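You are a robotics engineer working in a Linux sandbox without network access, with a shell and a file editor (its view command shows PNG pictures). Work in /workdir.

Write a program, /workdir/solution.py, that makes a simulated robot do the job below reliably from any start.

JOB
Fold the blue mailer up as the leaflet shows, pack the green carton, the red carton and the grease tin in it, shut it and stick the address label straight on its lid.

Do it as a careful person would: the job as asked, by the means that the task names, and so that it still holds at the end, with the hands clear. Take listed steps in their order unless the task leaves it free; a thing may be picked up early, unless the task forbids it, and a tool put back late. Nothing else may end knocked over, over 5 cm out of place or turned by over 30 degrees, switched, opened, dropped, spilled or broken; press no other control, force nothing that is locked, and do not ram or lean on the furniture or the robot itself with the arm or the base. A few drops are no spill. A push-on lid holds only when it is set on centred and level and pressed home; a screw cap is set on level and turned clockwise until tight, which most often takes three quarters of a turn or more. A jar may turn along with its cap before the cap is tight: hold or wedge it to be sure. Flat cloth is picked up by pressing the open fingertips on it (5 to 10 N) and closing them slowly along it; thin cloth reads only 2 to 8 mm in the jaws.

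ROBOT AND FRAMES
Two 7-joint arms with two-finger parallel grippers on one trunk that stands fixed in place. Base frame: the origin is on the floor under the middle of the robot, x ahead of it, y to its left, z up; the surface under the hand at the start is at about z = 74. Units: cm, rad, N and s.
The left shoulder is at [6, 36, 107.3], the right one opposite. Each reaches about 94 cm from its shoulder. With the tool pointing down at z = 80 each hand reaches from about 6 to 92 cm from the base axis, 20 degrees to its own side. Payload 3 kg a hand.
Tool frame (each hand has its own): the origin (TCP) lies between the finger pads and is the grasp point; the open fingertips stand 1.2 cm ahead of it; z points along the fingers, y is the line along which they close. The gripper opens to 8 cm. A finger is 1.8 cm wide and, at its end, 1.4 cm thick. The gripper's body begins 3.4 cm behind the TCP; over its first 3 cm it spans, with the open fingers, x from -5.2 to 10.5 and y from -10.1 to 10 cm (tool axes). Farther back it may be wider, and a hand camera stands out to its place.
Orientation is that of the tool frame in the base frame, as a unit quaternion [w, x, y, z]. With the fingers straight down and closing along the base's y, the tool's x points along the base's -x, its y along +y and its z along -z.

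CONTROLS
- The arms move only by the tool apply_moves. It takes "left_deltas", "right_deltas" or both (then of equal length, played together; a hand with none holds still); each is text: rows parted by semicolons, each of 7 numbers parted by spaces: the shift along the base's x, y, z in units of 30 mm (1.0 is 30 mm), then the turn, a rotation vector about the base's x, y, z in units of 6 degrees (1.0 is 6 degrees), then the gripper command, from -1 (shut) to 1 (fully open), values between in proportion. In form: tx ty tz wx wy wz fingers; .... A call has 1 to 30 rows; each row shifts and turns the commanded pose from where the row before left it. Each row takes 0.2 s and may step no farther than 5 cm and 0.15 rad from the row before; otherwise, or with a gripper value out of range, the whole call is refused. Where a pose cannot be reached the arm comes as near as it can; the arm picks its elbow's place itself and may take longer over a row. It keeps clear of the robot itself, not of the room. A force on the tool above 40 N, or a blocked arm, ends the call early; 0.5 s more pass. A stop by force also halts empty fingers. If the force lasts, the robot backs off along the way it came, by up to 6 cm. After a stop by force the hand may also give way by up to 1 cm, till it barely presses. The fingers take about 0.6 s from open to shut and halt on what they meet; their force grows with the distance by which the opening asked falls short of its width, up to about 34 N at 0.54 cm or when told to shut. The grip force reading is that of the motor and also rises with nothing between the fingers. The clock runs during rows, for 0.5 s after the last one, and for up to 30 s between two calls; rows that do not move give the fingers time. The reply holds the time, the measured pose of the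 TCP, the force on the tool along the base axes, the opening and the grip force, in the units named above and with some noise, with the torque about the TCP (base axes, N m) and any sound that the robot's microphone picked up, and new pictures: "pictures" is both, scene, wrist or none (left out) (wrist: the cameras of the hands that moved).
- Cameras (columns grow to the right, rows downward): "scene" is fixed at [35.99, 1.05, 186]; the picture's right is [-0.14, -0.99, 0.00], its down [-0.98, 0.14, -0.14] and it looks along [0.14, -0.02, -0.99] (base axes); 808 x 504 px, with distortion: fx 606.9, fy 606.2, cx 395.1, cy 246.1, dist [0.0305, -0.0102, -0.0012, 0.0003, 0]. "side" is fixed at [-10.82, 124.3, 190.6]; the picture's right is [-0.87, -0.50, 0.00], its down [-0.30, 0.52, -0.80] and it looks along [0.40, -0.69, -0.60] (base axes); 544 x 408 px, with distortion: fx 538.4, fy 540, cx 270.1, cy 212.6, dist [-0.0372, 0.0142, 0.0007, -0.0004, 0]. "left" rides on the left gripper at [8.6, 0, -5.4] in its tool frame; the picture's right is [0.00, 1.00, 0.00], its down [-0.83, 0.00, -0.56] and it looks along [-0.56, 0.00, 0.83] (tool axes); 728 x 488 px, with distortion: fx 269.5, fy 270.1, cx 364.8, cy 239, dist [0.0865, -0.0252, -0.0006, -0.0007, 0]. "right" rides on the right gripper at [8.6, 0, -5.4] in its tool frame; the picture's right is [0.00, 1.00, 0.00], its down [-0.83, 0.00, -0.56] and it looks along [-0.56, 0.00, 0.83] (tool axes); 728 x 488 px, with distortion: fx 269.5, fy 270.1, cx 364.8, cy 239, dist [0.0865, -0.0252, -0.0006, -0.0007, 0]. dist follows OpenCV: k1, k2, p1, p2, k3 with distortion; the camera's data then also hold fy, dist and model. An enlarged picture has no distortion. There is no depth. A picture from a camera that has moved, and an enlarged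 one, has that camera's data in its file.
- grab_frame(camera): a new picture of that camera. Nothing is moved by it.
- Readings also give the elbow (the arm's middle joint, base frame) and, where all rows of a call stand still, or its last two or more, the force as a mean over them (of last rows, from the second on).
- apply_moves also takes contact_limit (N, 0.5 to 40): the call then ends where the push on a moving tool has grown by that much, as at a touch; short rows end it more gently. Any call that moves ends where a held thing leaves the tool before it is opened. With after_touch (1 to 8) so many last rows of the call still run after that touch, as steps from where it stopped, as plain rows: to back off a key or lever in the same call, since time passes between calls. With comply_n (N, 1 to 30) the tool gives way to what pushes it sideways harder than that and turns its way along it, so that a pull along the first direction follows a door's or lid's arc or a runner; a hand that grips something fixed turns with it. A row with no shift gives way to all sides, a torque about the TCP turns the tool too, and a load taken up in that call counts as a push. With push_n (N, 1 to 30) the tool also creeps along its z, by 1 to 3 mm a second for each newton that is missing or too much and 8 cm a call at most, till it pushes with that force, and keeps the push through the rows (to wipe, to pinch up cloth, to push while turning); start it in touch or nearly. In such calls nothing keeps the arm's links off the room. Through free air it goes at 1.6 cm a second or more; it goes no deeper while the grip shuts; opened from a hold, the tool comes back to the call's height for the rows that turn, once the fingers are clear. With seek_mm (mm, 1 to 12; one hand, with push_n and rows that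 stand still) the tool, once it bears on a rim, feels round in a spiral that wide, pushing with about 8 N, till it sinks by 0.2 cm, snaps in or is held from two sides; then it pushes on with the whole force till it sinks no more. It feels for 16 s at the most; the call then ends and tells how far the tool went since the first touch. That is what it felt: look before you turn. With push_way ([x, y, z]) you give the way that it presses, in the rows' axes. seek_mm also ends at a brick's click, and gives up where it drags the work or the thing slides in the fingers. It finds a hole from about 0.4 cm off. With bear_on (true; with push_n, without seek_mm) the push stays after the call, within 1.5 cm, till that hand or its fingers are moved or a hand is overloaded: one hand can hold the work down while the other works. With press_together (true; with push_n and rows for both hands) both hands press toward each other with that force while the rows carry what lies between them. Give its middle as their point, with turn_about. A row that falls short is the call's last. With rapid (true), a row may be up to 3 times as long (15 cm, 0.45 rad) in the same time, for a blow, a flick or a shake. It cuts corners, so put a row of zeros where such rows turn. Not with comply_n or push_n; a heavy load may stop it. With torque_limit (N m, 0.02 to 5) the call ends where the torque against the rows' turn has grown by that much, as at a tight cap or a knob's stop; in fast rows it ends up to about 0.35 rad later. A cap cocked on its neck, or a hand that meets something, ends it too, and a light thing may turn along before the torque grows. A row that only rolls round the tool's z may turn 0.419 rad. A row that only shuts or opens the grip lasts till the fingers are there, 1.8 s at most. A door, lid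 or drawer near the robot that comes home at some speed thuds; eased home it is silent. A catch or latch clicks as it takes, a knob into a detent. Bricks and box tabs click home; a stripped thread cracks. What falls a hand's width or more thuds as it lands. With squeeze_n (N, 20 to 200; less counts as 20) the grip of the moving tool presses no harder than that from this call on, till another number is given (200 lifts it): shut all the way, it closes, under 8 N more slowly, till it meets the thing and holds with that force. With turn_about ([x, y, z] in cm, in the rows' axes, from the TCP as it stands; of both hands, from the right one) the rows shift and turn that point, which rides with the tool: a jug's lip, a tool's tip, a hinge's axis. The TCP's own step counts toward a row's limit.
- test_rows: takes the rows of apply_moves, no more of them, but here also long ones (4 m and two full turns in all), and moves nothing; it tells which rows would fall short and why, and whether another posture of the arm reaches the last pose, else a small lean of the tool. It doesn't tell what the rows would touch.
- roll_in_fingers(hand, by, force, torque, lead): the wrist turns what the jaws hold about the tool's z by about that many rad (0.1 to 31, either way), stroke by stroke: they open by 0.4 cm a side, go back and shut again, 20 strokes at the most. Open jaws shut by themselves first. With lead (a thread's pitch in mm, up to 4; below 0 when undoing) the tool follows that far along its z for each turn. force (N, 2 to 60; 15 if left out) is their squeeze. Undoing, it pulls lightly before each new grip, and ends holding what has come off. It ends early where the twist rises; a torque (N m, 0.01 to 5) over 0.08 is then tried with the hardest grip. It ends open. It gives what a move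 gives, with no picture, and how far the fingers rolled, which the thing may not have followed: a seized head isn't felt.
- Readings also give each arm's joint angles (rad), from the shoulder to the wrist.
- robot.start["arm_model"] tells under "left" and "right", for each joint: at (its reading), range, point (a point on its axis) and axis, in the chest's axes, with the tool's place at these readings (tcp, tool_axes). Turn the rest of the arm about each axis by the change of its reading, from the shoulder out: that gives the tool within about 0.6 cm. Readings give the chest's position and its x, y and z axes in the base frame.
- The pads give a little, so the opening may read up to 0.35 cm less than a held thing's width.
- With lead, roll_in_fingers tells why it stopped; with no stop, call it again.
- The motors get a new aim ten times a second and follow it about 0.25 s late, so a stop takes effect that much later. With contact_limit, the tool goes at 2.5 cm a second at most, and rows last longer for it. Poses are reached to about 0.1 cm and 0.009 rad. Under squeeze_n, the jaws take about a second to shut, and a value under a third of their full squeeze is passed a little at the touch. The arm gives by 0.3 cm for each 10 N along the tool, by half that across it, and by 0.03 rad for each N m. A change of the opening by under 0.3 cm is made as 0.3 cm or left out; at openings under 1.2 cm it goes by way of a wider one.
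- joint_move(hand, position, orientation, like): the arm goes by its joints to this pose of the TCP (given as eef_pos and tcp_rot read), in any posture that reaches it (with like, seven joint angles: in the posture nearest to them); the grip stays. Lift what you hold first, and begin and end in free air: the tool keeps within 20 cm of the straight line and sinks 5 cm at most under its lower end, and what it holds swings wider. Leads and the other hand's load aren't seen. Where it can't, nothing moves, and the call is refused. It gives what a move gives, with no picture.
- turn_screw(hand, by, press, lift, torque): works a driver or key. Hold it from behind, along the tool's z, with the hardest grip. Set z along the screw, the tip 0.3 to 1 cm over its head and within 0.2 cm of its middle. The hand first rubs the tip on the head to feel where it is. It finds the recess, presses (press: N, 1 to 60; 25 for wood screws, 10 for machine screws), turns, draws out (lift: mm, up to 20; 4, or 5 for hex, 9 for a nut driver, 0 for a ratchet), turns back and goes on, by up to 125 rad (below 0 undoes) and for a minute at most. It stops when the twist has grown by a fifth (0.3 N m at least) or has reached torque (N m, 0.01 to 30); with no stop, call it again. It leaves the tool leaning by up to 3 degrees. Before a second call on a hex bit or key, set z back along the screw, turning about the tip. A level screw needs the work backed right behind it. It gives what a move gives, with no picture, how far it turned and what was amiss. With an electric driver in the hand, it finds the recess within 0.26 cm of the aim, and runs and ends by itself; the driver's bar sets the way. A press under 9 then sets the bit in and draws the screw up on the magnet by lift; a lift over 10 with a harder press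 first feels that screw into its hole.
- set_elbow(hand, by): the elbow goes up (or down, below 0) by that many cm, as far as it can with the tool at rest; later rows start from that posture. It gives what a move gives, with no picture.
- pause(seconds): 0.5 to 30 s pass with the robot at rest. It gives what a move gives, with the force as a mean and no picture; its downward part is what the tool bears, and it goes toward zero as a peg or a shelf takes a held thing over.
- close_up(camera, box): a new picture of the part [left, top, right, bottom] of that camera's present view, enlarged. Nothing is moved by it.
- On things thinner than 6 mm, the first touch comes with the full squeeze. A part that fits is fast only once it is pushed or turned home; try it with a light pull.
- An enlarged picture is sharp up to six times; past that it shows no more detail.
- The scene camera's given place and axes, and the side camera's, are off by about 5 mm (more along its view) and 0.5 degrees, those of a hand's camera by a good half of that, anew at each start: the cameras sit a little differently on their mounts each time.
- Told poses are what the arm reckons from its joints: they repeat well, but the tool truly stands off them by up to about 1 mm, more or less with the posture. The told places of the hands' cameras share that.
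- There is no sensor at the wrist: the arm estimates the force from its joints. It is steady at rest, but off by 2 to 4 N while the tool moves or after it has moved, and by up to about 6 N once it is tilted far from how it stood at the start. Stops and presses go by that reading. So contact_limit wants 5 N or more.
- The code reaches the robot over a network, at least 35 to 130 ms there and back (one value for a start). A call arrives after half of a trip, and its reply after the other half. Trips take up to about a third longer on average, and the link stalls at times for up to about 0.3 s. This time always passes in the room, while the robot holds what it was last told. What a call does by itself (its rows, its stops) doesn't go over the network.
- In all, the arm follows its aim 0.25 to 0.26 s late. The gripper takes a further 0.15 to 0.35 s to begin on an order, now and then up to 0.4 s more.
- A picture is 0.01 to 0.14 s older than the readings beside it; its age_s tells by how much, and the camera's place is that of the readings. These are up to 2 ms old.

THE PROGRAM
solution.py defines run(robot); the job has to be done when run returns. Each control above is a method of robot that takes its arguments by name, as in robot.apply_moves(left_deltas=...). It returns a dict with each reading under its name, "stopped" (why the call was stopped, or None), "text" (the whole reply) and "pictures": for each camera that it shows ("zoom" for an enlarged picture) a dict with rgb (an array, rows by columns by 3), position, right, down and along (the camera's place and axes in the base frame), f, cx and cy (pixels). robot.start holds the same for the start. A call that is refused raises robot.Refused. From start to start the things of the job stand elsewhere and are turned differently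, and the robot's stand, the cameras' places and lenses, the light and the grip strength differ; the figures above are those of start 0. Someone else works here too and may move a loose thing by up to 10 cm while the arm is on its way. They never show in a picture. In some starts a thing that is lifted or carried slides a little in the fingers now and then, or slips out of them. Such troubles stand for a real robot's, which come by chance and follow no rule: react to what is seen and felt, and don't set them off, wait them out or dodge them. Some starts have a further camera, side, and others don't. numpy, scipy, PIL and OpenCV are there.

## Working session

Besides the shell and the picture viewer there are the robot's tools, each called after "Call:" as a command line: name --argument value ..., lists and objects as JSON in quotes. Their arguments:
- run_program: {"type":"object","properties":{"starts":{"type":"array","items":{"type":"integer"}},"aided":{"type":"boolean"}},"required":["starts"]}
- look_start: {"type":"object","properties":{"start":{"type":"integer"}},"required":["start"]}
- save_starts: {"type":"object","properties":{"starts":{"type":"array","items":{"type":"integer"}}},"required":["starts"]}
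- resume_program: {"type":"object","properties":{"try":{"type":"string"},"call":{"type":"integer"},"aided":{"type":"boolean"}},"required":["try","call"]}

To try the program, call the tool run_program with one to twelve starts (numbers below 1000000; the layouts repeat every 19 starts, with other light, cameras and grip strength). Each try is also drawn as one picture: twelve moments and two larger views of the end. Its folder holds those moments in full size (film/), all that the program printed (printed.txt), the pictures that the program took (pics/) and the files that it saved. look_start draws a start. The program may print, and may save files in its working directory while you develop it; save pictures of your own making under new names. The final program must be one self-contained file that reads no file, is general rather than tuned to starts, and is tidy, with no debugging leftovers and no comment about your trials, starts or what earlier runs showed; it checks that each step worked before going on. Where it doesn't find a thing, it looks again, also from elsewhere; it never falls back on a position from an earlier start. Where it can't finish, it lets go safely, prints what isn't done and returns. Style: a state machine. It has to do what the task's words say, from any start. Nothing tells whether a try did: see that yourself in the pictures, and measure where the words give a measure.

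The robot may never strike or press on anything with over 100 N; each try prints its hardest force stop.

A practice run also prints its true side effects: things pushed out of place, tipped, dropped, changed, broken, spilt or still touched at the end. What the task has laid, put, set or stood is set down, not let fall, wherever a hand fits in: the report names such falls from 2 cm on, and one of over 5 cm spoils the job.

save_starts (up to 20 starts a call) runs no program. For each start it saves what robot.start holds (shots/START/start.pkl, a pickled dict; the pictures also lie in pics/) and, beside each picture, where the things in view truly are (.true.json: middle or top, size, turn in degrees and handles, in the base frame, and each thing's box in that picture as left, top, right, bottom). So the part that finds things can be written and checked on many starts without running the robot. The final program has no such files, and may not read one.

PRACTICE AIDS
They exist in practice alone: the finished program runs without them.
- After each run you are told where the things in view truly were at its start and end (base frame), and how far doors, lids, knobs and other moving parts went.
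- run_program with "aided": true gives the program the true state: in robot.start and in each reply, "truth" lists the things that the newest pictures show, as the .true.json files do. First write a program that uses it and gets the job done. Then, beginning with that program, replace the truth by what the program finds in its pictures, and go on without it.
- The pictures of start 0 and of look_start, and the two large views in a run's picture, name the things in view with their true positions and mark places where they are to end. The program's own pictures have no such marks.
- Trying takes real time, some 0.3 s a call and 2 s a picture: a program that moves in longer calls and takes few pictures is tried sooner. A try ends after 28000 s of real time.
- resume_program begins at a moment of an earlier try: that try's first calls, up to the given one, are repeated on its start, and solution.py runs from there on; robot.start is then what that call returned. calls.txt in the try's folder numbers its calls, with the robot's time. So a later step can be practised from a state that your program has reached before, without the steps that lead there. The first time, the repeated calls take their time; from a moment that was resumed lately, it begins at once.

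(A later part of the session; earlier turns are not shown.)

Call:
run_program --starts '[20,23,31,34,24,28,29,32]' --aided true

```text
start 20: the program ran to its end; ended at 751 s after 443 calls; force stops 0; side effects: none; picture: runs/096_start20/film.png
truly, at the start (base frame, cm): blue mailer middle [43.3, -1.0, 74.1], turned -92.0 degrees; green carton middle [49.1, 29.9, 75.6], turned -87.0 degrees; blue mailer inside top [43.7, -1.0, 74.3], turned -92.0 degrees; red carton middle [41.3, 29.6, 75.6], turned -87.0 degrees; grease tin middle [33.7, 29.2, 75.6], turned -87.0 degrees; address label middle [39.4, -39.8, 81.5], turned -73.0 degrees; blue mailer left inner wall middle [44.2, 19.8, 74.1], turned to 0.0 degrees (shut 90.0, open 0.0); order board middle [41.1, 29.6, 74.4], turned -87.0 degrees; blue mailer left wall top middle [44.0, 16.0, 74.1], turned to 0.0 degrees (shut 90.0, open 0.0); blue mailer left outer wall middle [43.9, 12.3, 74.1], turned to -0.0 degrees (shut 90.0, open 0.0); blue mailer left back ear middle [52.8, 10.6, 74.1], turned to 0.0 degrees (shut 90.0, open 0.0); blue mailer left lid wing middle [61.8, 9.5, 74.1], turned to 0.0 degrees (shut 90.0, open 0.0); blue mailer right lid wing middle [60.9, -13.0, 74.1], turned to 0.0 degrees (shut 90.0, open 0.0); blue mailer left front ear middle [34.9, 11.3, 74.1], turned to -0.0 degrees (shut 90.0, open 0.0); blue mailer right back ear middle [51.8, -13.4, 74.1], turned to 0.0 degrees (shut 90.0, open 0.0); blue mailer lid middle [61.3, -1.8, 74.1], turned to -0.0 degrees (shut 90.0, open 0.0)
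truly, at the end (base frame, cm): blue mailer middle [55.1, 0.0, 74.1], turned -91.0 degrees; green carton middle [55.9, -3.0, 75.1], turned -1.0 degrees; blue mailer inside top [55.5, 0.0, 74.3], turned -91.0 degrees; red carton middle [56.0, 2.9, 75.1], turned -1.0 degrees; grease tin middle [55.3, -0.1, 76.7], turned 92.0 degrees; address label middle [39.4, -39.8, 81.5], turned -73.0 degrees; label feeder middle [43.5, -38.6, 77.7], turned -73.0 degrees; orange towel middle [59.7, 51.0, 75.9], its own corners [[56.8, 46.2, 74.3], [51.1, 54.6, 74.3], [54.7, 55.9, 78.0], [72.1, 42.6, 74.3]], 36% lying open; order board middle [41.1, 29.6, 74.4], turned -87.0 degrees; blue mailer left wall top middle [55.2, 9.5, 81.1], turned to 80.7 degrees (shut 90.0, open 0.0); blue mailer right wall top middle [55.0, -9.6, 81.1], turned to 81.9 degrees (shut 90.0, open 0.0); blue mailer left outer wall middle [55.2, 9.8, 77.6], turned to 89.7 degrees (shut 90.0, open 0.0); blue mailer left back ear middle [58.3, 9.4, 77.4], turned to 89.5 degrees (shut 90.0, open 0.0); blue mailer right front ear middle [51.8, -9.5, 77.5], turned to 89.5 degrees (shut 90.0, open 0.0); blue mailer left inner wall middle [55.2, 9.1, 77.8], turned to 98.6 degrees (shut 90.0, open 0.0); blue mailer left lid wing middle [55.3, 8.5, 78.3], turned to 94.3 degrees (shut 90.0, open 0.0)
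truly, parts that move: blue mailer left inner wall turns from 90 (shut) to 0 (open) degrees: 0 at the start, 0 to 110.2 on the way, 98.6 at the end; blue mailer left wall top turns from 90 (shut) to 0 (open) degrees: 0 at the start, -0.6 to 91.8 on the way, 80.7 at the end; blue mailer left outer wall turns from 90 (shut) to 0 (open) degrees: -0 at the start, -0 to 90.4 on the way, 89.7 at the end; blue mailer left back ear turns from 90 (shut) to 0 (open) degrees: 0 at the start, -3 to 140.5 on the way, 89.5 at the end; blue mailer left lid wing turns from 90 (shut) to 0 (open) degrees: 0 at the start, 0 to 159.6 on the way, 94.3 at the end; blue mailer right lid wing turns from 90 (shut) to 0 (open) degrees: 0 at the start, 0 to 157.7 on the way, 92.5 at the end; blue mailer left front ear turns from 90 (shut) to 0 (open) degrees: -0 at the start, -21 to 131.3 on the way, 89.5 at the end; blue mailer right back ear turns from 90 (shut) to 0 (open) degrees: 0 at the start, -1.2 to 141 on the way, 89.5 at the end
take_label: a hand cannot reach its aim
recover: a hand cannot reach its aim
recover: a hand cannot reach its aim
recover: a hand cannot reach its aim
recover: a hand cannot reach its aim
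recover: a hand cannot reach its aim
recover: a hand cannot reach its aim
recover: a hand cannot reach its aim
recover: a hand cannot reach its aim
recover: a hand cannot reach its aim
recover: a hand cannot reach its aim
recover: a hand cannot reach its aim
recover: a hand cannot reach its aim
recover: a hand cannot reach its aim
recover: a hand cannot reach its aim
recover: a hand cannot reach its aim
Not done: stick the label

start 23: the program ran to its end; ended at 736 s after 394 calls; force stops 1, the hardest at 40 N; side effects: none; picture: runs/096_start23/film.png
truly, at the start (base frame, cm): blue mailer middle [41.6, -3.1, 74.1], turned -74.0 degrees; green carton middle [48.9, 30.4, 75.6], turned 96.0 degrees; blue mailer inside top [42.0, -3.0, 74.3], turned -74.0 degrees; red carton middle [56.7, 31.2, 75.6], turned 96.0 degrees; grease tin middle [64.2, 32.0, 75.6], turned 96.0 degrees; address label middle [45.9, -39.8, 81.5], turned -90.0 degrees; blue mailer right back ear middle [53.6, -12.1, 74.1], turned to 0.0 degrees (shut 90.0, open 0.0); blue mailer right lid wing middle [62.1, -8.8, 74.1], turned to 0.0 degrees (shut 90.0, open 0.0); blue mailer right wall top middle [46.5, -19.5, 74.1], turned to 0.0 degrees (shut 90.0, open 0.0); blue mailer right inner wall middle [47.5, -23.1, 74.1], turned to 0.0 degrees (shut 90.0, open 0.0); order board middle [56.9, 31.3, 74.4], turned 96.0 degrees; blue mailer right outer wall middle [45.4, -15.8, 74.1], turned to -0.0 degrees (shut 90.0, open 0.0); blue mailer lid middle [59.0, 2.0, 74.1], turned to -0.0 degrees (shut 90.0, open 0.0); blue mailer back wall middle [50.4, -0.5, 74.1], turned to -0.0 degrees (shut 90.0, open 0.0); blue mailer left lid wing middle [55.8, 12.8, 74.1],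 turned to 0.0 degrees (shut 90.0, open 0.0); label feeder middle [50.2, -39.8, 77.7], turned -90.0 degrees
truly, at the end (base frame, cm): blue mailer middle [58.1, -0.4, 74.1], turned -89.0 degrees; green carton middle [58.7, -3.5, 75.1], turned -179.0 degrees; blue mailer inside top [58.5, -0.4, 74.3], turned -89.0 degrees; red carton middle [58.8, 2.5, 75.1], turned -179.0 degrees; address label middle [57.6, -2.3, 81.0], turned -89.0 degrees; label feeder middle [50.1, -39.8, 77.7], turned -90.0 degrees; order board middle [56.9, 31.3, 74.4], turned 96.0 degrees; orange towel middle [64.8, 51.0, 75.9], its own corners [[61.8, 46.2, 74.3], [56.2, 54.6, 74.3], [59.7, 55.9, 78.0], [77.1, 42.5, 74.3]], 36% lying open; blue mailer right wall top middle [58.4, -10.0, 81.0], turned to 92.6 degrees (shut 90.0, open 0.0); blue mailer left wall top middle [57.9, 9.1, 81.1], turned to 88.3 degrees (shut 90.0, open 0.0); teal swim shirt middle [68.7, -62.9, 77.2], its own corners (two of the hem, then the upper outer ends) [[76.6, -62.5, 74.1], [69.4, -63.3, 74.1], [63.8, -53.1, 74.1], [74.2, -70.6, 74.1]], the middle of its top edge [60.3, -60.7, 74.5], 21% lying open; blue mailer right outer wall middle [58.4, -10.3, 77.6], turned to 89.6 degrees (shut 90.0, open 0.0); blue mailer right front ear middle [55.2, -10.0, 77.5], turned to 89.5 degrees (shut 90.0, open 0.0); blue mailer right lid wing middle [58.5, -9.0, 78.3], turned to 93.1 degrees (shut 90.0, open 0.0); blue mailer left outer wall middle [57.9, 9.4, 77.6], turned to 89.6 degrees (shut 90.0, open 0.0); blue mailer right inner wall middle [58.4, -9.6, 77.6], turned to 86.8 degrees (shut 90.0, open 0.0)
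truly, parts that move: blue mailer right back ear turns from 90 (shut) to 0 (open) degrees: 0 at the start, -1.2 to 146.3 on the way, 89.5 at the end; blue mailer right lid wing turns from 90 (shut) to 0 (open) degrees: 0 at the start, 0 to 159.4 on the way, 93.1 at the end; blue mailer right wall top turns from 90 (shut) to 0 (open) degrees: 0 at the start, 0 to 98.5 on the way, 92.6 at the end; blue mailer right inner wall turns from 90 (shut) to 0 (open) degrees: 0 at the start, 0 to 103.4 on the way, 86.8 at the end; blue mailer right outer wall turns from 90 (shut) to 0 (open) degrees: -0 at the start, -0 to 90.4 on the way, 89.6 at the end; blue mailer lid turns from 90 (shut) to 0 (open) degrees: -0 at the start, -2.3 to 91.5 on the way, 91.5 at the end; blue mailer back wall turns from 90 (shut) to 0 (open) degrees: -0 at the start, -0 to 91.1 on the way, 90.9 at the end; blue mailer left lid wing turns from 90 (shut) to 0 (open) degrees: 0 at the start, 0 to 158.4 on the way, 93.7 at the end
overhang: stopped in row 19 (left hand): the force on the tool passed its limit at 40 N (the readings are from after the stop); the commanded pose is now the measured one

start 31: the program ran to its end; ended at 722 s after 385 calls; force stops 0; side effects: none; picture: runs/096_start31/film.png
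truly, at the start (base frame, cm): blue mailer middle [55.1, -4.8, 74.1], turned -95.0 degrees; green carton middle [49.8, 25.7, 75.6], turned 96.0 degrees; blue mailer inside top [55.5, -4.8, 74.3], turned -95.0 degrees; red carton middle [57.5, 26.5, 75.6], turned 96.0 degrees; grease tin middle [65.1, 27.2, 75.6], turned 96.0 degrees; address label middle [56.4, -44.8, 81.5], turned -79.0 degrees; blue mailer right outer wall middle [53.9, -18.0, 74.1], turned to -0.0 degrees (shut 90.0, open 0.0); blue mailer right front ear middle [45.1, -16.0, 74.1], turned to -0.0 degrees (shut 90.0, open 0.0); blue mailer right wall top middle [53.6, -21.8, 74.1], turned to 0.0 degrees (shut 90.0, open 0.0); blue mailer right inner wall middle [53.3, -25.5, 74.1], turned to 0.0 degrees (shut 90.0, open 0.0); order board middle [57.7, 26.5, 74.4], turned 96.0 degrees; blue mailer left inner wall middle [56.9, 16.0, 74.1], turned to 0.0 degrees (shut 90.0, open 0.0); blue mailer front wall middle [46.0, -4.0, 74.1], turned to 0.0 degrees (shut 90.0, open 0.0); blue mailer right back ear middle [63.0, -17.5, 74.1], turned to 0.0 degrees (shut 90.0, open 0.0); blue mailer left wall top middle [56.6, 12.3, 74.1], turned to 0.0 degrees (shut 90.0, open 0.0); blue mailer back wall middle [64.2, -5.6, 74.1], turned to -0.0 degrees (shut 90.0, open 0.0)
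truly, at the end (base frame, cm): blue mailer middle [58.3, -3.2, 74.1], turned -92.0 degrees; green carton middle [58.8, -6.0, 75.1], turned 178.0 degrees; blue mailer inside top [58.7, -3.2, 74.3], turned -92.0 degrees; red carton middle [59.1, -0.1, 75.1], turned 177.0 degrees; grease tin middle [58.2, -2.9, 76.7], turned -87.0 degrees; address label middle [57.9, -5.0, 81.0], turned -93.0 degrees; label feeder middle [60.6, -44.0, 77.7], turned -79.0 degrees; order board middle [57.7, 26.5, 74.4], turned 96.0 degrees; blue mailer right wall top middle [57.9, -12.7, 81.1], turned to 81.9 degrees (shut 90.0, open 0.0); orange towel middle [74.8, 46.0, 75.9], its own corners [[71.8, 41.2, 74.3], [66.2, 49.6, 74.3], [69.7, 50.9, 78.0], [87.1, 37.5, 74.3]], 36% lying open; blue mailer right outer wall middle [57.9, -13.0, 77.6], turned to 89.7 degrees (shut 90.0, open 0.0); blue mailer right lid wing middle [58.1, -11.8, 78.3], turned to 92.4 degrees (shut 90.0, open 0.0); blue mailer right inner wall middle [57.9, -12.3, 77.8], turned to 97.5 degrees (shut 90.0, open 0.0); blue mailer right back ear middle [61.0, -12.8, 77.4], turned to 89.5 degrees (shut 90.0, open 0.0); blue mailer right front ear middle [54.8, -12.6, 77.5], turned to 89.5 degrees (shut 90.0, open 0.0); blue mailer left wall top middle [58.7, 6.3, 81.1], turned to 84.0 degrees (shut 90.0, open 0.0)
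truly, parts that move: blue mailer right outer wall turns from 90 (shut) to 0 (open) degrees: -0 at the start, -0 to 90.3 on the way, 89.7 at the end; blue mailer right front ear turns from 90 (shut) to 0 (open) degrees: -0 at the start, -24.3 to 132.7 on the way, 89.5 at the end; blue mailer right wall top turns from 90 (shut) to 0 (open) degrees: 0 at the start, -0.1 to 98.2 on the way, 81.9 at the end; blue mailer right inner wall turns from 90 (shut) to 0 (open) degrees: 0 at the start, -0.1 to 111.9 on the way, 97.5 at the end; blue mailer left inner wall turns from 90 (shut) to 0 (open) degrees: 0 at the start, 0 to 108.1 on the way, 95.4 at the end; blue mailer front wall turns from 90 (shut) to 0 (open) degrees: 0 at the start, 0 to 145.3 on the way, 89.4 at the end; blue mailer right back ear turns from 90 (shut) to 0 (open) degrees: 0 at the start, -1.2 to 144 on the way, 89.5 at the end; blue mailer left wall top turns from 90 (shut) to 0 (open) degrees: 0 at the start, -0.5 to 98.7 on the way, 84 at the end

start 34: the program ran to its end; ended at 1155 s after 589 calls; force stops 2, the hardest at 50 N; side effects: none; picture: runs/096_start34/film.png
truly, at the start (base frame, cm): blue mailer middle [58.1, -3.0, 74.1], turned -80.0 degrees; green carton middle [55.6, 26.7, 75.6], turned 177.0 degrees; blue mailer inside top [58.5, -2.9, 74.3], turned -80.0 degrees; red carton middle [56.0, 34.5, 75.6], turned 177.0 degrees; grease tin middle [56.4, 42.1, 75.6], turned 177.0 degrees; address label middle [64.0, -36.3, 81.5], turned -88.0 degrees; order board middle [56.0, 34.7, 74.4], turned 177.0 degrees; orange towel middle [74.8, 51.0, 75.9], its own corners [[71.8, 46.2, 74.3], [66.2, 54.6, 74.3], [69.7, 55.9, 78.0], [87.1, 42.5, 74.3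]], 36% lying open; blue mailer right back ear middle [69.0, -13.2, 74.1], turned to 0.0 degrees (shut 90.0, open 0.0); blue mailer right outer wall middle [60.4, -16.1, 74.1], turned to -0.0 degrees (shut 90.0, open 0.0); blue mailer right wall top middle [61.1, -19.8, 74.1], turned to 0.0 degrees (shut 90.0, open 0.0); blue mailer left inner wall middle [54.5, 17.5, 74.1], turned to 0.0 degrees (shut 90.0, open 0.0); blue mailer right inner wall middle [61.7, -23.5, 74.1], turned to 0.0 degrees (shut 90.0, open 0.0); blue mailer right lid wing middle [77.8, -10.9, 74.1], turned to 0.0 degrees (shut 90.0, open 0.0); blue mailer back wall middle [67.1, -1.4, 74.1], turned to -0.0 degrees (shut 90.0, open 0.0); blue mailer right front ear middle [51.4, -16.4, 74.1], turned to -0.0 degrees (shut 90.0, open 0.0)
truly, at the end (base frame, cm): blue mailer middle [52.8, -8.3, 74.1], turned -96.0 degrees; green carton middle [55.6, 26.7, 75.6], turned 177.0 degrees; blue mailer inside top [53.2, -8.3, 74.3], turned -96.0 degrees; red carton middle [56.0, 34.5, 75.6], turned 177.0 degrees; grease tin middle [56.4, 42.1, 75.6], turned 177.0 degrees; address label middle [64.0, -36.3, 81.5], turned -88.0 degrees; blue mailer right lid wing middle [59.4, -20.3, 86.3], turned to 1.5 degrees (shut 90.0, open 0.0); blue mailer tuck flap middle [62.2, -9.3, 94.8], turned to 0.6 degrees (shut 90.0, open 0.0); label feeder middle [68.3, -36.1, 77.7], turned -88.0 degrees; order board middle [56.0, 34.7, 74.4], turned 177.0 degrees; blue mailer right back ear middle [57.8, -20.9, 77.4], turned to -0.6 degrees (shut 90.0, open 0.0); blue mailer right inner wall middle [50.5, -29.0, 74.2], turned to -0.0 degrees (shut 90.0, open 0.0); blue mailer lid middle [60.7, -9.1, 86.3], turned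 to 0.9 degrees (shut 90.0, open 0.0); blue mailer right wall top middle [50.9, -25.3, 74.2], turned to -0.0 degrees (shut 90.0, open 0.0); blue mailer right outer wall middle [51.3, -21.5, 74.2], turned to 0.0 degrees (shut 90.0, open 0.0); orange towel middle [74.8, 51.0, 75.9], its own corners [[71.8, 46.2, 74.3], [66.2, 54.6, 74.3], [69.7, 55.9, 78.0], [87.1, 42.5, 74.3]], 36% lying open
truly, parts that move: blue mailer right back ear turns from 90 (shut) to 0 (open) degrees: 0 at the start, -1.2 to 1.1 on the way, -0.6 at the end; blue mailer right outer wall turns from 90 (shut) to 0 (open) degrees: -0 at the start, -0 to 1.3 on the way, 0 at the end; blue mailer right wall top turns from 90 (shut) to 0 (open) degrees: 0 at the start, 0 to 0.2 on the way, -0 at the end; blue mailer left inner wall turns from 90 (shut) to 0 (open) degrees: 0 at the start, 0 to 15 on the way, 1.8 at the end; blue mailer right inner wall turns from 90 (shut) to 0 (open) degrees: 0 at the start, 0 to 0.1 on the way, -0 at the end; blue mailer right lid wing turns from 90 (shut) to 0 (open) degrees: 0 at the start, 0 to 4 on the way, 1.5 at the end; blue mailer back wall turns from 90 (shut) to 0 (open) degrees: -0 at the start, -0 to 91 on the way, 81.2 at the end; blue mailer right front ear turns from 90 (shut) to 0 (open) degrees: -0 at the start, -27.5 to -0 on the way, -12.4 at the end
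side_wall: stopped in row 7 (left hand): the force on the tool passed its limit at 50 N (the readings are from after the stop); the commanded pose is now the measured one
side_wall: stopped in row 7 (left hand): the force on the tool passed its limit at 50 N (the readings are from after the stop); the commanded pose is now the measured one
side_wall: the mailer has slipped out of the right hand
Not done: fold the mailer, pack the green carton, pack the red carton, pack the grease tin, shut the lid, stick the label

start 24: the program ran to its end; ended at 726 s after 394 calls; force stops 0; side effects: none; picture: runs/096_start24/film.png
truly, at the start (base frame, cm): blue mailer middle [46.9, 9.5, 74.1], turned -95.0 degrees; green carton middle [51.8, 42.3, 75.6], turned 82.0 degrees; blue mailer inside top [47.3, 9.4, 74.3], turned -95.0 degrees; red carton middle [59.5, 41.2, 75.6], turned 82.0 degrees; grease tin middle [67.0, 40.2, 75.6], turned 82.0 degrees; address label middle [48.2, -30.2, 81.5], turned -97.0 degrees; order board middle [59.7, 41.2, 74.4], turned 82.0 degrees; blue mailer right back ear middle [54.8, -3.3, 74.1], turned to 0.0 degrees (shut 90.0, open 0.0); blue mailer right lid wing middle [63.9, -3.3, 74.1], turned to 0.0 degrees (shut 90.0, open 0.0); blue mailer left inner wall middle [48.7, 30.2, 74.1], turned to 0.0 degrees (shut 90.0, open 0.0); blue mailer right wall top middle [45.5, -7.6, 74.1], turned to 0.0 degrees (shut 90.0, open 0.0); blue mailer right inner wall middle [45.1, -11.3, 74.1], turned to 0.0 degrees (shut 90.0, open 0.0); blue mailer right outer wall middle [45.8, -3.8, 74.1], turned to -0.0 degrees (shut 90.0, open 0.0); blue mailer left wall top middle [48.3, 26.5, 74.1], turned to 0.0 degrees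 (shut 90.0, open 0.0); label feeder middle [52.5, -30.7, 77.7], turned -97.0 degrees; blue mailer left outer wall middle [48.0, 22.7, 74.1], turned to -0.0 degrees (shut 90.0, open 0.0)
truly, at the end (base frame, cm): blue mailer middle [57.6, -0.1, 74.1], turned -91.0 degrees; green carton middle [58.3, -3.3, 75.1], turned 179.0 degrees; red carton middle [58.4, 2.7, 75.1], turned 180.0 degrees; grease tin middle [57.6, -0.3, 76.7], turned -98.0 degrees; address label middle [56.9, -2.1, 81.0], turned -90.0 degrees; label feeder middle [52.5, -30.7, 77.7], turned -97.0 degrees; order board middle [59.7, 41.2, 74.4], turned 82.0 degrees; teal swim shirt middle [68.7, -52.9, 77.2], its own corners (two of the hem, then the upper outer ends) [[76.6, -52.5, 74.1], [69.4, -53.3, 74.1], [63.8, -43.1, 74.1], [74.2, -60.6, 74.1]], the middle of its top edge [60.3, -50.7, 74.5], 21% lying open; blue mailer right wall top middle [57.5, -9.7, 81.1], turned to 84.2 degrees (shut 90.0, open 0.0); blue mailer left wall top middle [57.7, 9.4, 81.1], turned to 88.3 degrees (shut 90.0, open 0.0); orange towel middle [64.8, 61.0, 75.9], its own corners [[61.8, 56.2, 74.3], [56.2, 64.6, 74.3], [59.7, 65.9, 78.0], [77.1, 52.5, 74.3]], 36% lying open; blue mailer right outer wall middle [57.5, -10.0, 77.6], turned to 89.6 degrees (shut 90.0, open 0.0); blue mailer left outer wall middle [57.7, 9.7, 77.6], turned to 89.6 degrees (shut 90.0, open 0.0); blue mailer right lid wing middle [57.7, -8.9, 78.3], turned to 89.2 degrees (shut 90.0, open 0.0); blue mailer right inner wall middle [57.5, -9.3, 77.7], turned to 95.2 degrees (shut 90.0, open 0.0); blue mailer right back ear middle [60.6, -9.7, 77.4], turned to 89.5 degrees (shut 90.0, open 0.0)
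truly, parts that move: blue mailer right back ear turns from 90 (shut) to 0 (open) degrees: 0 at the start, -1.2 to 143.6 on the way, 89.5 at the end; blue mailer right lid wing turns from 90 (shut) to 0 (open) degrees: 0 at the start, 0 to 157.2 on the way, 89.2 at the end; blue mailer left inner wall turns from 90 (shut) to 0 (open) degrees: 0 at the start, 0 to 109 on the way, 90.9 at the end; blue mailer right wall top turns from 90 (shut) to 0 (open) degrees: 0 at the start, 0 to 98.2 on the way, 84.2 at the end; blue mailer right inner wall turns from 90 (shut) to 0 (open) degrees: 0 at the start, 0 to 107.8 on the way, 95.2 at the end; blue mailer right outer wall turns from 90 (shut) to 0 (open) degrees: -0 at the start, -0 to 90.3 on the way, 89.6 at the end; blue mailer left wall top turns from 90 (shut) to 0 (open) degrees: 0 at the start, -0.5 to 97.8 on the way, 88.3 at the end; blue mailer left outer wall turns from 90 (shut) to 0 (open) degrees: -0 at the start, -0 to 90.4 on the way, 89.6 at the end

start 28: the program ran to its end; ended at 815 s after 443 calls; force stops 1, the hardest at 40 N; side effects: none; picture: runs/096_start28/film.png
truly, at the start (base frame, cm): blue mailer middle [46.0, 3.1, 74.1], turned -100.0 degrees; green carton middle [55.3, 35.2, 75.6], turned -85.0 degrees; blue mailer inside top [46.4, 3.0, 74.3], turned -100.0 degrees; red carton middle [47.5, 34.5, 75.6], turned -85.0 degrees; grease tin middle [39.9, 33.9, 75.6], turned -85.0 degrees; address label middle [47.0, -31.1, 81.5], turned -101.0 degrees; order board middle [47.3, 34.5, 74.4], turned -85.0 degrees; blue mailer left inner wall middle [49.5, 23.6, 74.1], turned to 0.0 degrees (shut 90.0, open 0.0); blue mailer left wall top middle [48.9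, 19.9, 74.1], turned to 0.0 degrees (shut 90.0, open 0.0); blue mailer left outer wall middle [48.2, 16.2, 74.1], turned to -0.0 degrees (shut 90.0, open 0.0); blue mailer left front ear middle [39.2, 16.4, 74.1], turned to -0.0 degrees (shut 90.0, open 0.0); blue mailer right outer wall middle [43.8, -10.0, 74.1], turned to -0.0 degrees (shut 90.0, open 0.0); blue mailer right front ear middle [35.1, -7.3, 74.1], turned to -0.0 degrees (shut 90.0, open 0.0); blue mailer left back ear middle [56.9, 13.4, 74.1], turned to 0.0 degrees (shut 90.0, open 0.0); blue mailer right wall top middle [43.1, -13.8, 74.1], turned to 0.0 degrees (shut 90.0, open 0.0); blue mailer right inner wall middle [42.5, -17.4, 74.1], turned to 0.0 degrees (shut 90.0, open 0.0)
truly, at the end (base frame, cm): blue mailer middle [58.1, 0.0, 74.1], turned -91.0 degrees; green carton middle [58.7, -3.0, 75.1], turned -1.0 degrees; red carton middle [58.8, 2.9, 75.1], turned -1.0 degrees; grease tin middle [58.1, 0.0, 76.7], turned 94.0 degrees; address label middle [57.4, -2.0, 81.0], turned -91.0 degrees; label feeder middle [51.2, -31.9, 77.7], turned -101.0 degrees; order board middle [47.3, 34.5, 74.4], turned -85.0 degrees; orange towel middle [64.8, 56.0, 75.9], its own corners [[61.8, 51.2, 74.3], [56.2, 59.6, 74.3], [59.7, 60.9, 78.0], [77.1, 47.5, 74.3]], 36% lying open; teal swim shirt middle [68.7, -57.9, 77.2], its own corners (two of the hem, then the upper outer ends) [[76.6, -57.5, 74.1], [69.4, -58.3, 74.1], [63.8, -48.1, 74.1], [74.2, -65.6, 74.1]], the middle of its top edge [60.3, -55.7, 74.5], 21% lying open; blue mailer left wall top middle [58.3, 9.5, 81.1], turned to 83.0 degrees (shut 90.0, open 0.0); blue mailer right wall top middle [57.9, -9.5, 81.1], turned to 84.2 degrees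 (shut 90.0, open 0.0); blue mailer left outer wall middle [58.3, 9.8, 77.6], turned to 89.6 degrees (shut 90.0, open 0.0); blue mailer right outer wall middle [57.9, -9.9, 77.6], turned to 89.6 degrees (shut 90.0, open 0.0); blue mailer left front ear middle [55.1, 9.6, 77.5], turned to 89.5 degrees (shut 90.0, open 0.0); blue mailer left lid wing middle [58.4, 8.6, 78.3], turned to 91.7 degrees (shut 90.0, open 0.0); blue mailer right lid wing middle [58.1, -8.7, 78.3], turned to 90.3 degrees (shut 90.0, open 0.0)
truly, parts that move: blue mailer left inner wall turns from 90 (shut) to 0 (open) degrees: 0 at the start, 0 to 107 on the way, 96.4 at the end; blue mailer left wall top turns from 90 (shut) to 0 (open) degrees: 0 at the start, -0.5 to 97.6 on the way, 83 at the end; blue mailer left outer wall turns from 90 (shut) to 0 (open) degrees: -0 at the start, -0 to 90.3 on the way, 89.6 at the end; blue mailer left front ear turns from 90 (shut) to 0 (open) degrees: -0 at the start, -27.9 to 131.9 on the way, 89.5 at the end; blue mailer right outer wall turns from 90 (shut) to 0 (open) degrees: -0 at the start, -0 to 90.3 on the way, 89.6 at the end; blue mailer right front ear turns from 90 (shut) to 0 (open) degrees: -0 at the start, -27.9 to 135.3 on the way, 89.5 at the end; blue mailer left back ear turns from 90 (shut) to 0 (open) degrees: 0 at the start, -3 to 138.2 on the way, 89.5 at the end; blue mailer right wall top turns from 90 (shut) to 0 (open) degrees: 0 at the start, 0 to 98.4 on the way, 84.2 at the end
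side_wall: stopped in row 3 (left hand): the force on the tool passed its limit at 40 N (the readings are from after the stop); the commanded pose is now the measured one

start 29: the program ran to its end; ended at 869 s after 456 calls; force stops 1, the hardest at 40 N; side effects: none; picture: runs/096_start29/film.png
truly, at the start (base frame, cm): blue mailer middle [56.6, -2.1, 74.1], turned -100.0 degrees; green carton middle [65.3, 30.2, 75.6], turned -90.0 degrees; blue mailer inside top [57.0, -2.2, 74.3], turned -100.0 degrees; red carton middle [57.5, 30.2, 75.6], turned -90.0 degrees; grease tin middle [49.9, 30.3, 75.6], turned -90.0 degrees; address label middle [54.8, -37.3, 81.5], turned -99.0 degrees; blue mailer right back ear middle [63.3, -15.5, 74.1], turned to 0.0 degrees (shut 90.0, open 0.0); blue mailer right outer wall middle [54.3, -15.2, 74.1], turned to -0.0 degrees (shut 90.0, open 0.0); blue mailer right lid wing middle [72.4, -16.3, 74.1], turned to 0.0 degrees (shut 90.0, open 0.0); blue mailer back wall middle [65.5, -3.7, 74.1], turned to -0.0 degrees (shut 90.0, open 0.0); blue mailer right wall top middle [53.6, -18.9, 74.1], turned to 0.0 degrees (shut 90.0, open 0.0); order board middle [57.3, 30.2, 74.4], turned -90.0 degrees; blue mailer right inner wall middle [52.9, -22.6, 74.1], turned to 0.0 degrees (shut 90.0, open 0.0); blue mailer lid middle [74.3, -5.2, 74.1], turned to -0.0 degrees (shut 90.0, open 0.0); blue mailer left inner wall middle [60.2, 18.4, 74.1], turned to 0.0 degrees (shut 90.0, open 0.0); blue mailer left front ear middle [49.8, 11.3, 74.1], turned to -0.0 degrees (shut 90.0, open 0.0)
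truly, at the end (base frame, cm): blue mailer middle [57.7, 0.2, 74.1], turned -91.0 degrees; green carton middle [58.2, -2.9, 75.1], turned 0.0 degrees; blue mailer inside top [58.1, 0.1, 74.3], turned -91.0 degrees; red carton middle [58.4, 3.1, 75.1], turned 0.0 degrees; grease tin middle [57.6, 0.1, 76.7], turned 89.0 degrees; address label middle [57.1, -1.9, 81.0], turned -91.0 degrees; label feeder middle [59.1, -38.0, 77.7], turned -99.0 degrees; order board middle [57.3, 30.2, 74.4], turned -90.0 degrees; orange towel middle [74.8, 51.0, 75.9], its own corners [[71.8, 46.2, 74.3], [66.2, 54.6, 74.3], [69.7, 55.9, 78.0], [87.1, 42.5, 74.3]], 36% lying open; blue mailer left wall top middle [57.9, 9.7, 81.1], turned to 82.2 degrees (shut 90.0, open 0.0); blue mailer right wall top middle [57.6, -9.4, 81.1], turned to 81.3 degrees (shut 90.0, open 0.0); blue mailer left outer wall middle [57.9, 10.0, 77.6], turned to 89.7 degrees (shut 90.0, open 0.0); blue mailer right outer wall middle [57.5, -9.7, 77.6], turned to 89.7 degrees (shut 90.0, open 0.0); blue mailer left inner wall middle [57.9, 9.3, 77.7], turned to 97.2 degrees (shut 90.0, open 0.0); blue mailer left front ear middle [54.7, 9.7, 77.5], turned to 89.5 degrees (shut 90.0, open 0.0); blue mailer left lid wing middle [58.0, 8.7, 78.3], turned to 93.9 degrees (shut 90.0, open 0.0)
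truly, parts that move: blue mailer right back ear turns from 90 (shut) to 0 (open) degrees: 0 at the start, -1.2 to 143 on the way, 89.5 at the end; blue mailer right outer wall turns from 90 (shut) to 0 (open) degrees: -0 at the start, -0 to 90.4 on the way, 89.7 at the end; blue mailer right lid wing turns from 90 (shut) to 0 (open) degrees: 0 at the start, 0 to 158.5 on the way, 92.7 at the end; blue mailer back wall turns from 90 (shut) to 0 (open) degrees: -0 at the start, -0 to 91.1 on the way, 91 at the end; blue mailer right wall top turns from 90 (shut) to 0 (open) degrees: 0 at the start, 0 to 98.3 on the way, 81.3 at the end; blue mailer right inner wall turns from 90 (shut) to 0 (open) degrees: 0 at the start, 0 to 112.1 on the way, 98 at the end; blue mailer lid turns from 90 (shut) to 0 (open) degrees: -0 at the start, -2.5 to 91.5 on the way, 91.5 at the end; blue mailer left inner wall turns from 90 (shut) to 0 (open) degrees: 0 at the start, 0 to 109.8 on the way, 97.2 at the end
side_wall: stopped in row 7 (left hand): the force on the tool passed its limit at 40 N (the readings are from after the stop); the commanded pose is now the measured one

start 32: the program ran to its end; ended at 1215 s after 621 calls; force stops 2, the hardest at 46 N; side effects: none; picture: runs/096_start32/film.png
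truly, at the start (base frame, cm): blue mailer middle [52.3, -2.0, 74.1], turned -116.0 degrees; green carton middle [54.5, 28.8, 75.6], turned 83.0 degrees; blue mailer inside top [52.7, -2.2, 74.3], turned -116.0 degrees; red carton middle [62.3, 27.9, 75.6], turned 83.0 degrees; grease tin middle [69.8, 27.0, 75.6], turned 83.0 degrees; address label middle [54.0, -44.9, 81.5], turned -76.0 degrees; order board middle [62.5, 27.8, 74.4], turned 83.0 degrees; blue mailer left inner wall middle [61.3, 16.7, 74.1], turned to 0.0 degrees (shut 90.0, open 0.0); blue mailer left front ear middle [49.4, 12.7, 74.1], turned to -0.0 degrees (shut 90.0, open 0.0); blue mailer left wall top middle [59.7, 13.4, 74.1], turned to 0.0 degrees (shut 90.0, open 0.0); blue mailer right lid wing middle [63.7, -20.0, 74.1], turned to 0.0 degrees (shut 90.0, open 0.0); blue mailer right back ear middle [55.2, -16.7, 74.1], turned to 0.0 degrees (shut 90.0, open 0.0); blue mailer left outer wall middle [58.1, 10.0, 74.1], turned to -0.0 degrees (shut 90.0, open 0.0); label feeder middle [58.2, -43.8, 77.7], turned -76.0 degrees; blue mailer lid middle [68.6, -9.8, 74.1], turned to -0.0 degrees (shut 90.0, open 0.0); blue mailer tuck flap middle [76.3, -13.5, 74.1], turned to -0.0 degrees (shut 90.0, open 0.0)
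truly, at the end (base frame, cm): blue mailer middle [58.5, -8.9, 74.1], turned -97.0 degrees; green carton middle [54.5, 28.8, 75.6], turned 83.0 degrees; blue mailer inside top [58.9, -9.0, 74.3], turned -97.0 degrees; red carton middle [62.3, 27.9, 75.6], turned 83.0 degrees; grease tin middle [69.8, 27.0, 75.6], turned 83.0 degrees; address label middle [54.0, -44.9, 81.5], turned -76.0 degrees; blue mailer right lid wing middle [65.1, -21.0, 86.3], turned to 1.5 degrees (shut 90.0, open 0.0); label feeder middle [58.2, -43.8, 77.7], turned -76.0 degrees; blue mailer tuck flap middle [68.1, -10.1, 94.7], turned to 0.6 degrees (shut 90.0, open 0.0); blue mailer right inner wall middle [56.0, -29.6, 74.2], turned to -0.0 degrees (shut 90.0, open 0.0); blue mailer right back ear middle [63.3, -21.6, 77.4], turned to -0.6 degrees (shut 90.0, open 0.0); order board middle [62.5, 27.8, 74.4], turned 83.0 degrees; blue mailer right wall top middle [56.4, -25.9, 74.2], turned to -0.0 degrees (shut 90.0, open 0.0); blue mailer lid middle [66.5, -9.9, 86.3], turned to 0.4 degrees (shut 90.0, open 0.0); blue mailer right front ear middle [50.2, -19.9, 77.2], turned to -12.7 degrees (shut 90.0, open 0.0); orange towel middle [74.7, 46.0, 75.9], its own corners [[71.8, 41.2, 74.3], [66.1, 49.6, 74.3], [69.7, 50.9, 78.0], [87.1, 37.6, 74.3]], 36% lying open
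truly, parts that move: blue mailer left inner wall turns from 90 (shut) to 0 (open) degrees: 0 at the start, 0 to 15.2 on the way, 3.3 at the end; blue mailer left front ear turns from 90 (shut) to 0 (open) degrees: -0 at the start, -27.9 to 132 on the way, 75.5 at the end; blue mailer left wall top turns from 90 (shut) to 0 (open) degrees: 0 at the start, -0.5 to 148.1 on the way, 87.3 at the end; blue mailer right lid wing turns from 90 (shut) to 0 (open) degrees: 0 at the start, 0 to 3.9 on the way, 1.5 at the end; blue mailer right back ear turns from 90 (shut) to 0 (open) degrees: 0 at the start, -1.2 to 0.9 on the way, -0.6 at the end; blue mailer left outer wall turns from 90 (shut) to 0 (open) degrees: -0 at the start, -0 to 90.3 on the way, 12.3 at the end; blue mailer lid turns from 90 (shut) to 0 (open) degrees: -0 at the start, -0 to 12.8 on the way, 0.4 at the end; blue mailer tuck flap turns from 90 (shut) to 0 (open) degrees: -0 at the start, -0 to 3.5 on the way, 0.6 at the end
side_wall: stopped in row 7 (left hand): the force on the tool passed its limit at 45 N (the readings are from after the stop); the commanded pose is now the measured one
side_wall: stopped in row 7 (left hand): the force on the tool passed its limit at 46 N (the readings are from after the stop); the commanded pose is now the measured one
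Not done: fold the mailer, pack the green carton, pack the red carton, pack the grease tin, shut the lid, stick the label
```

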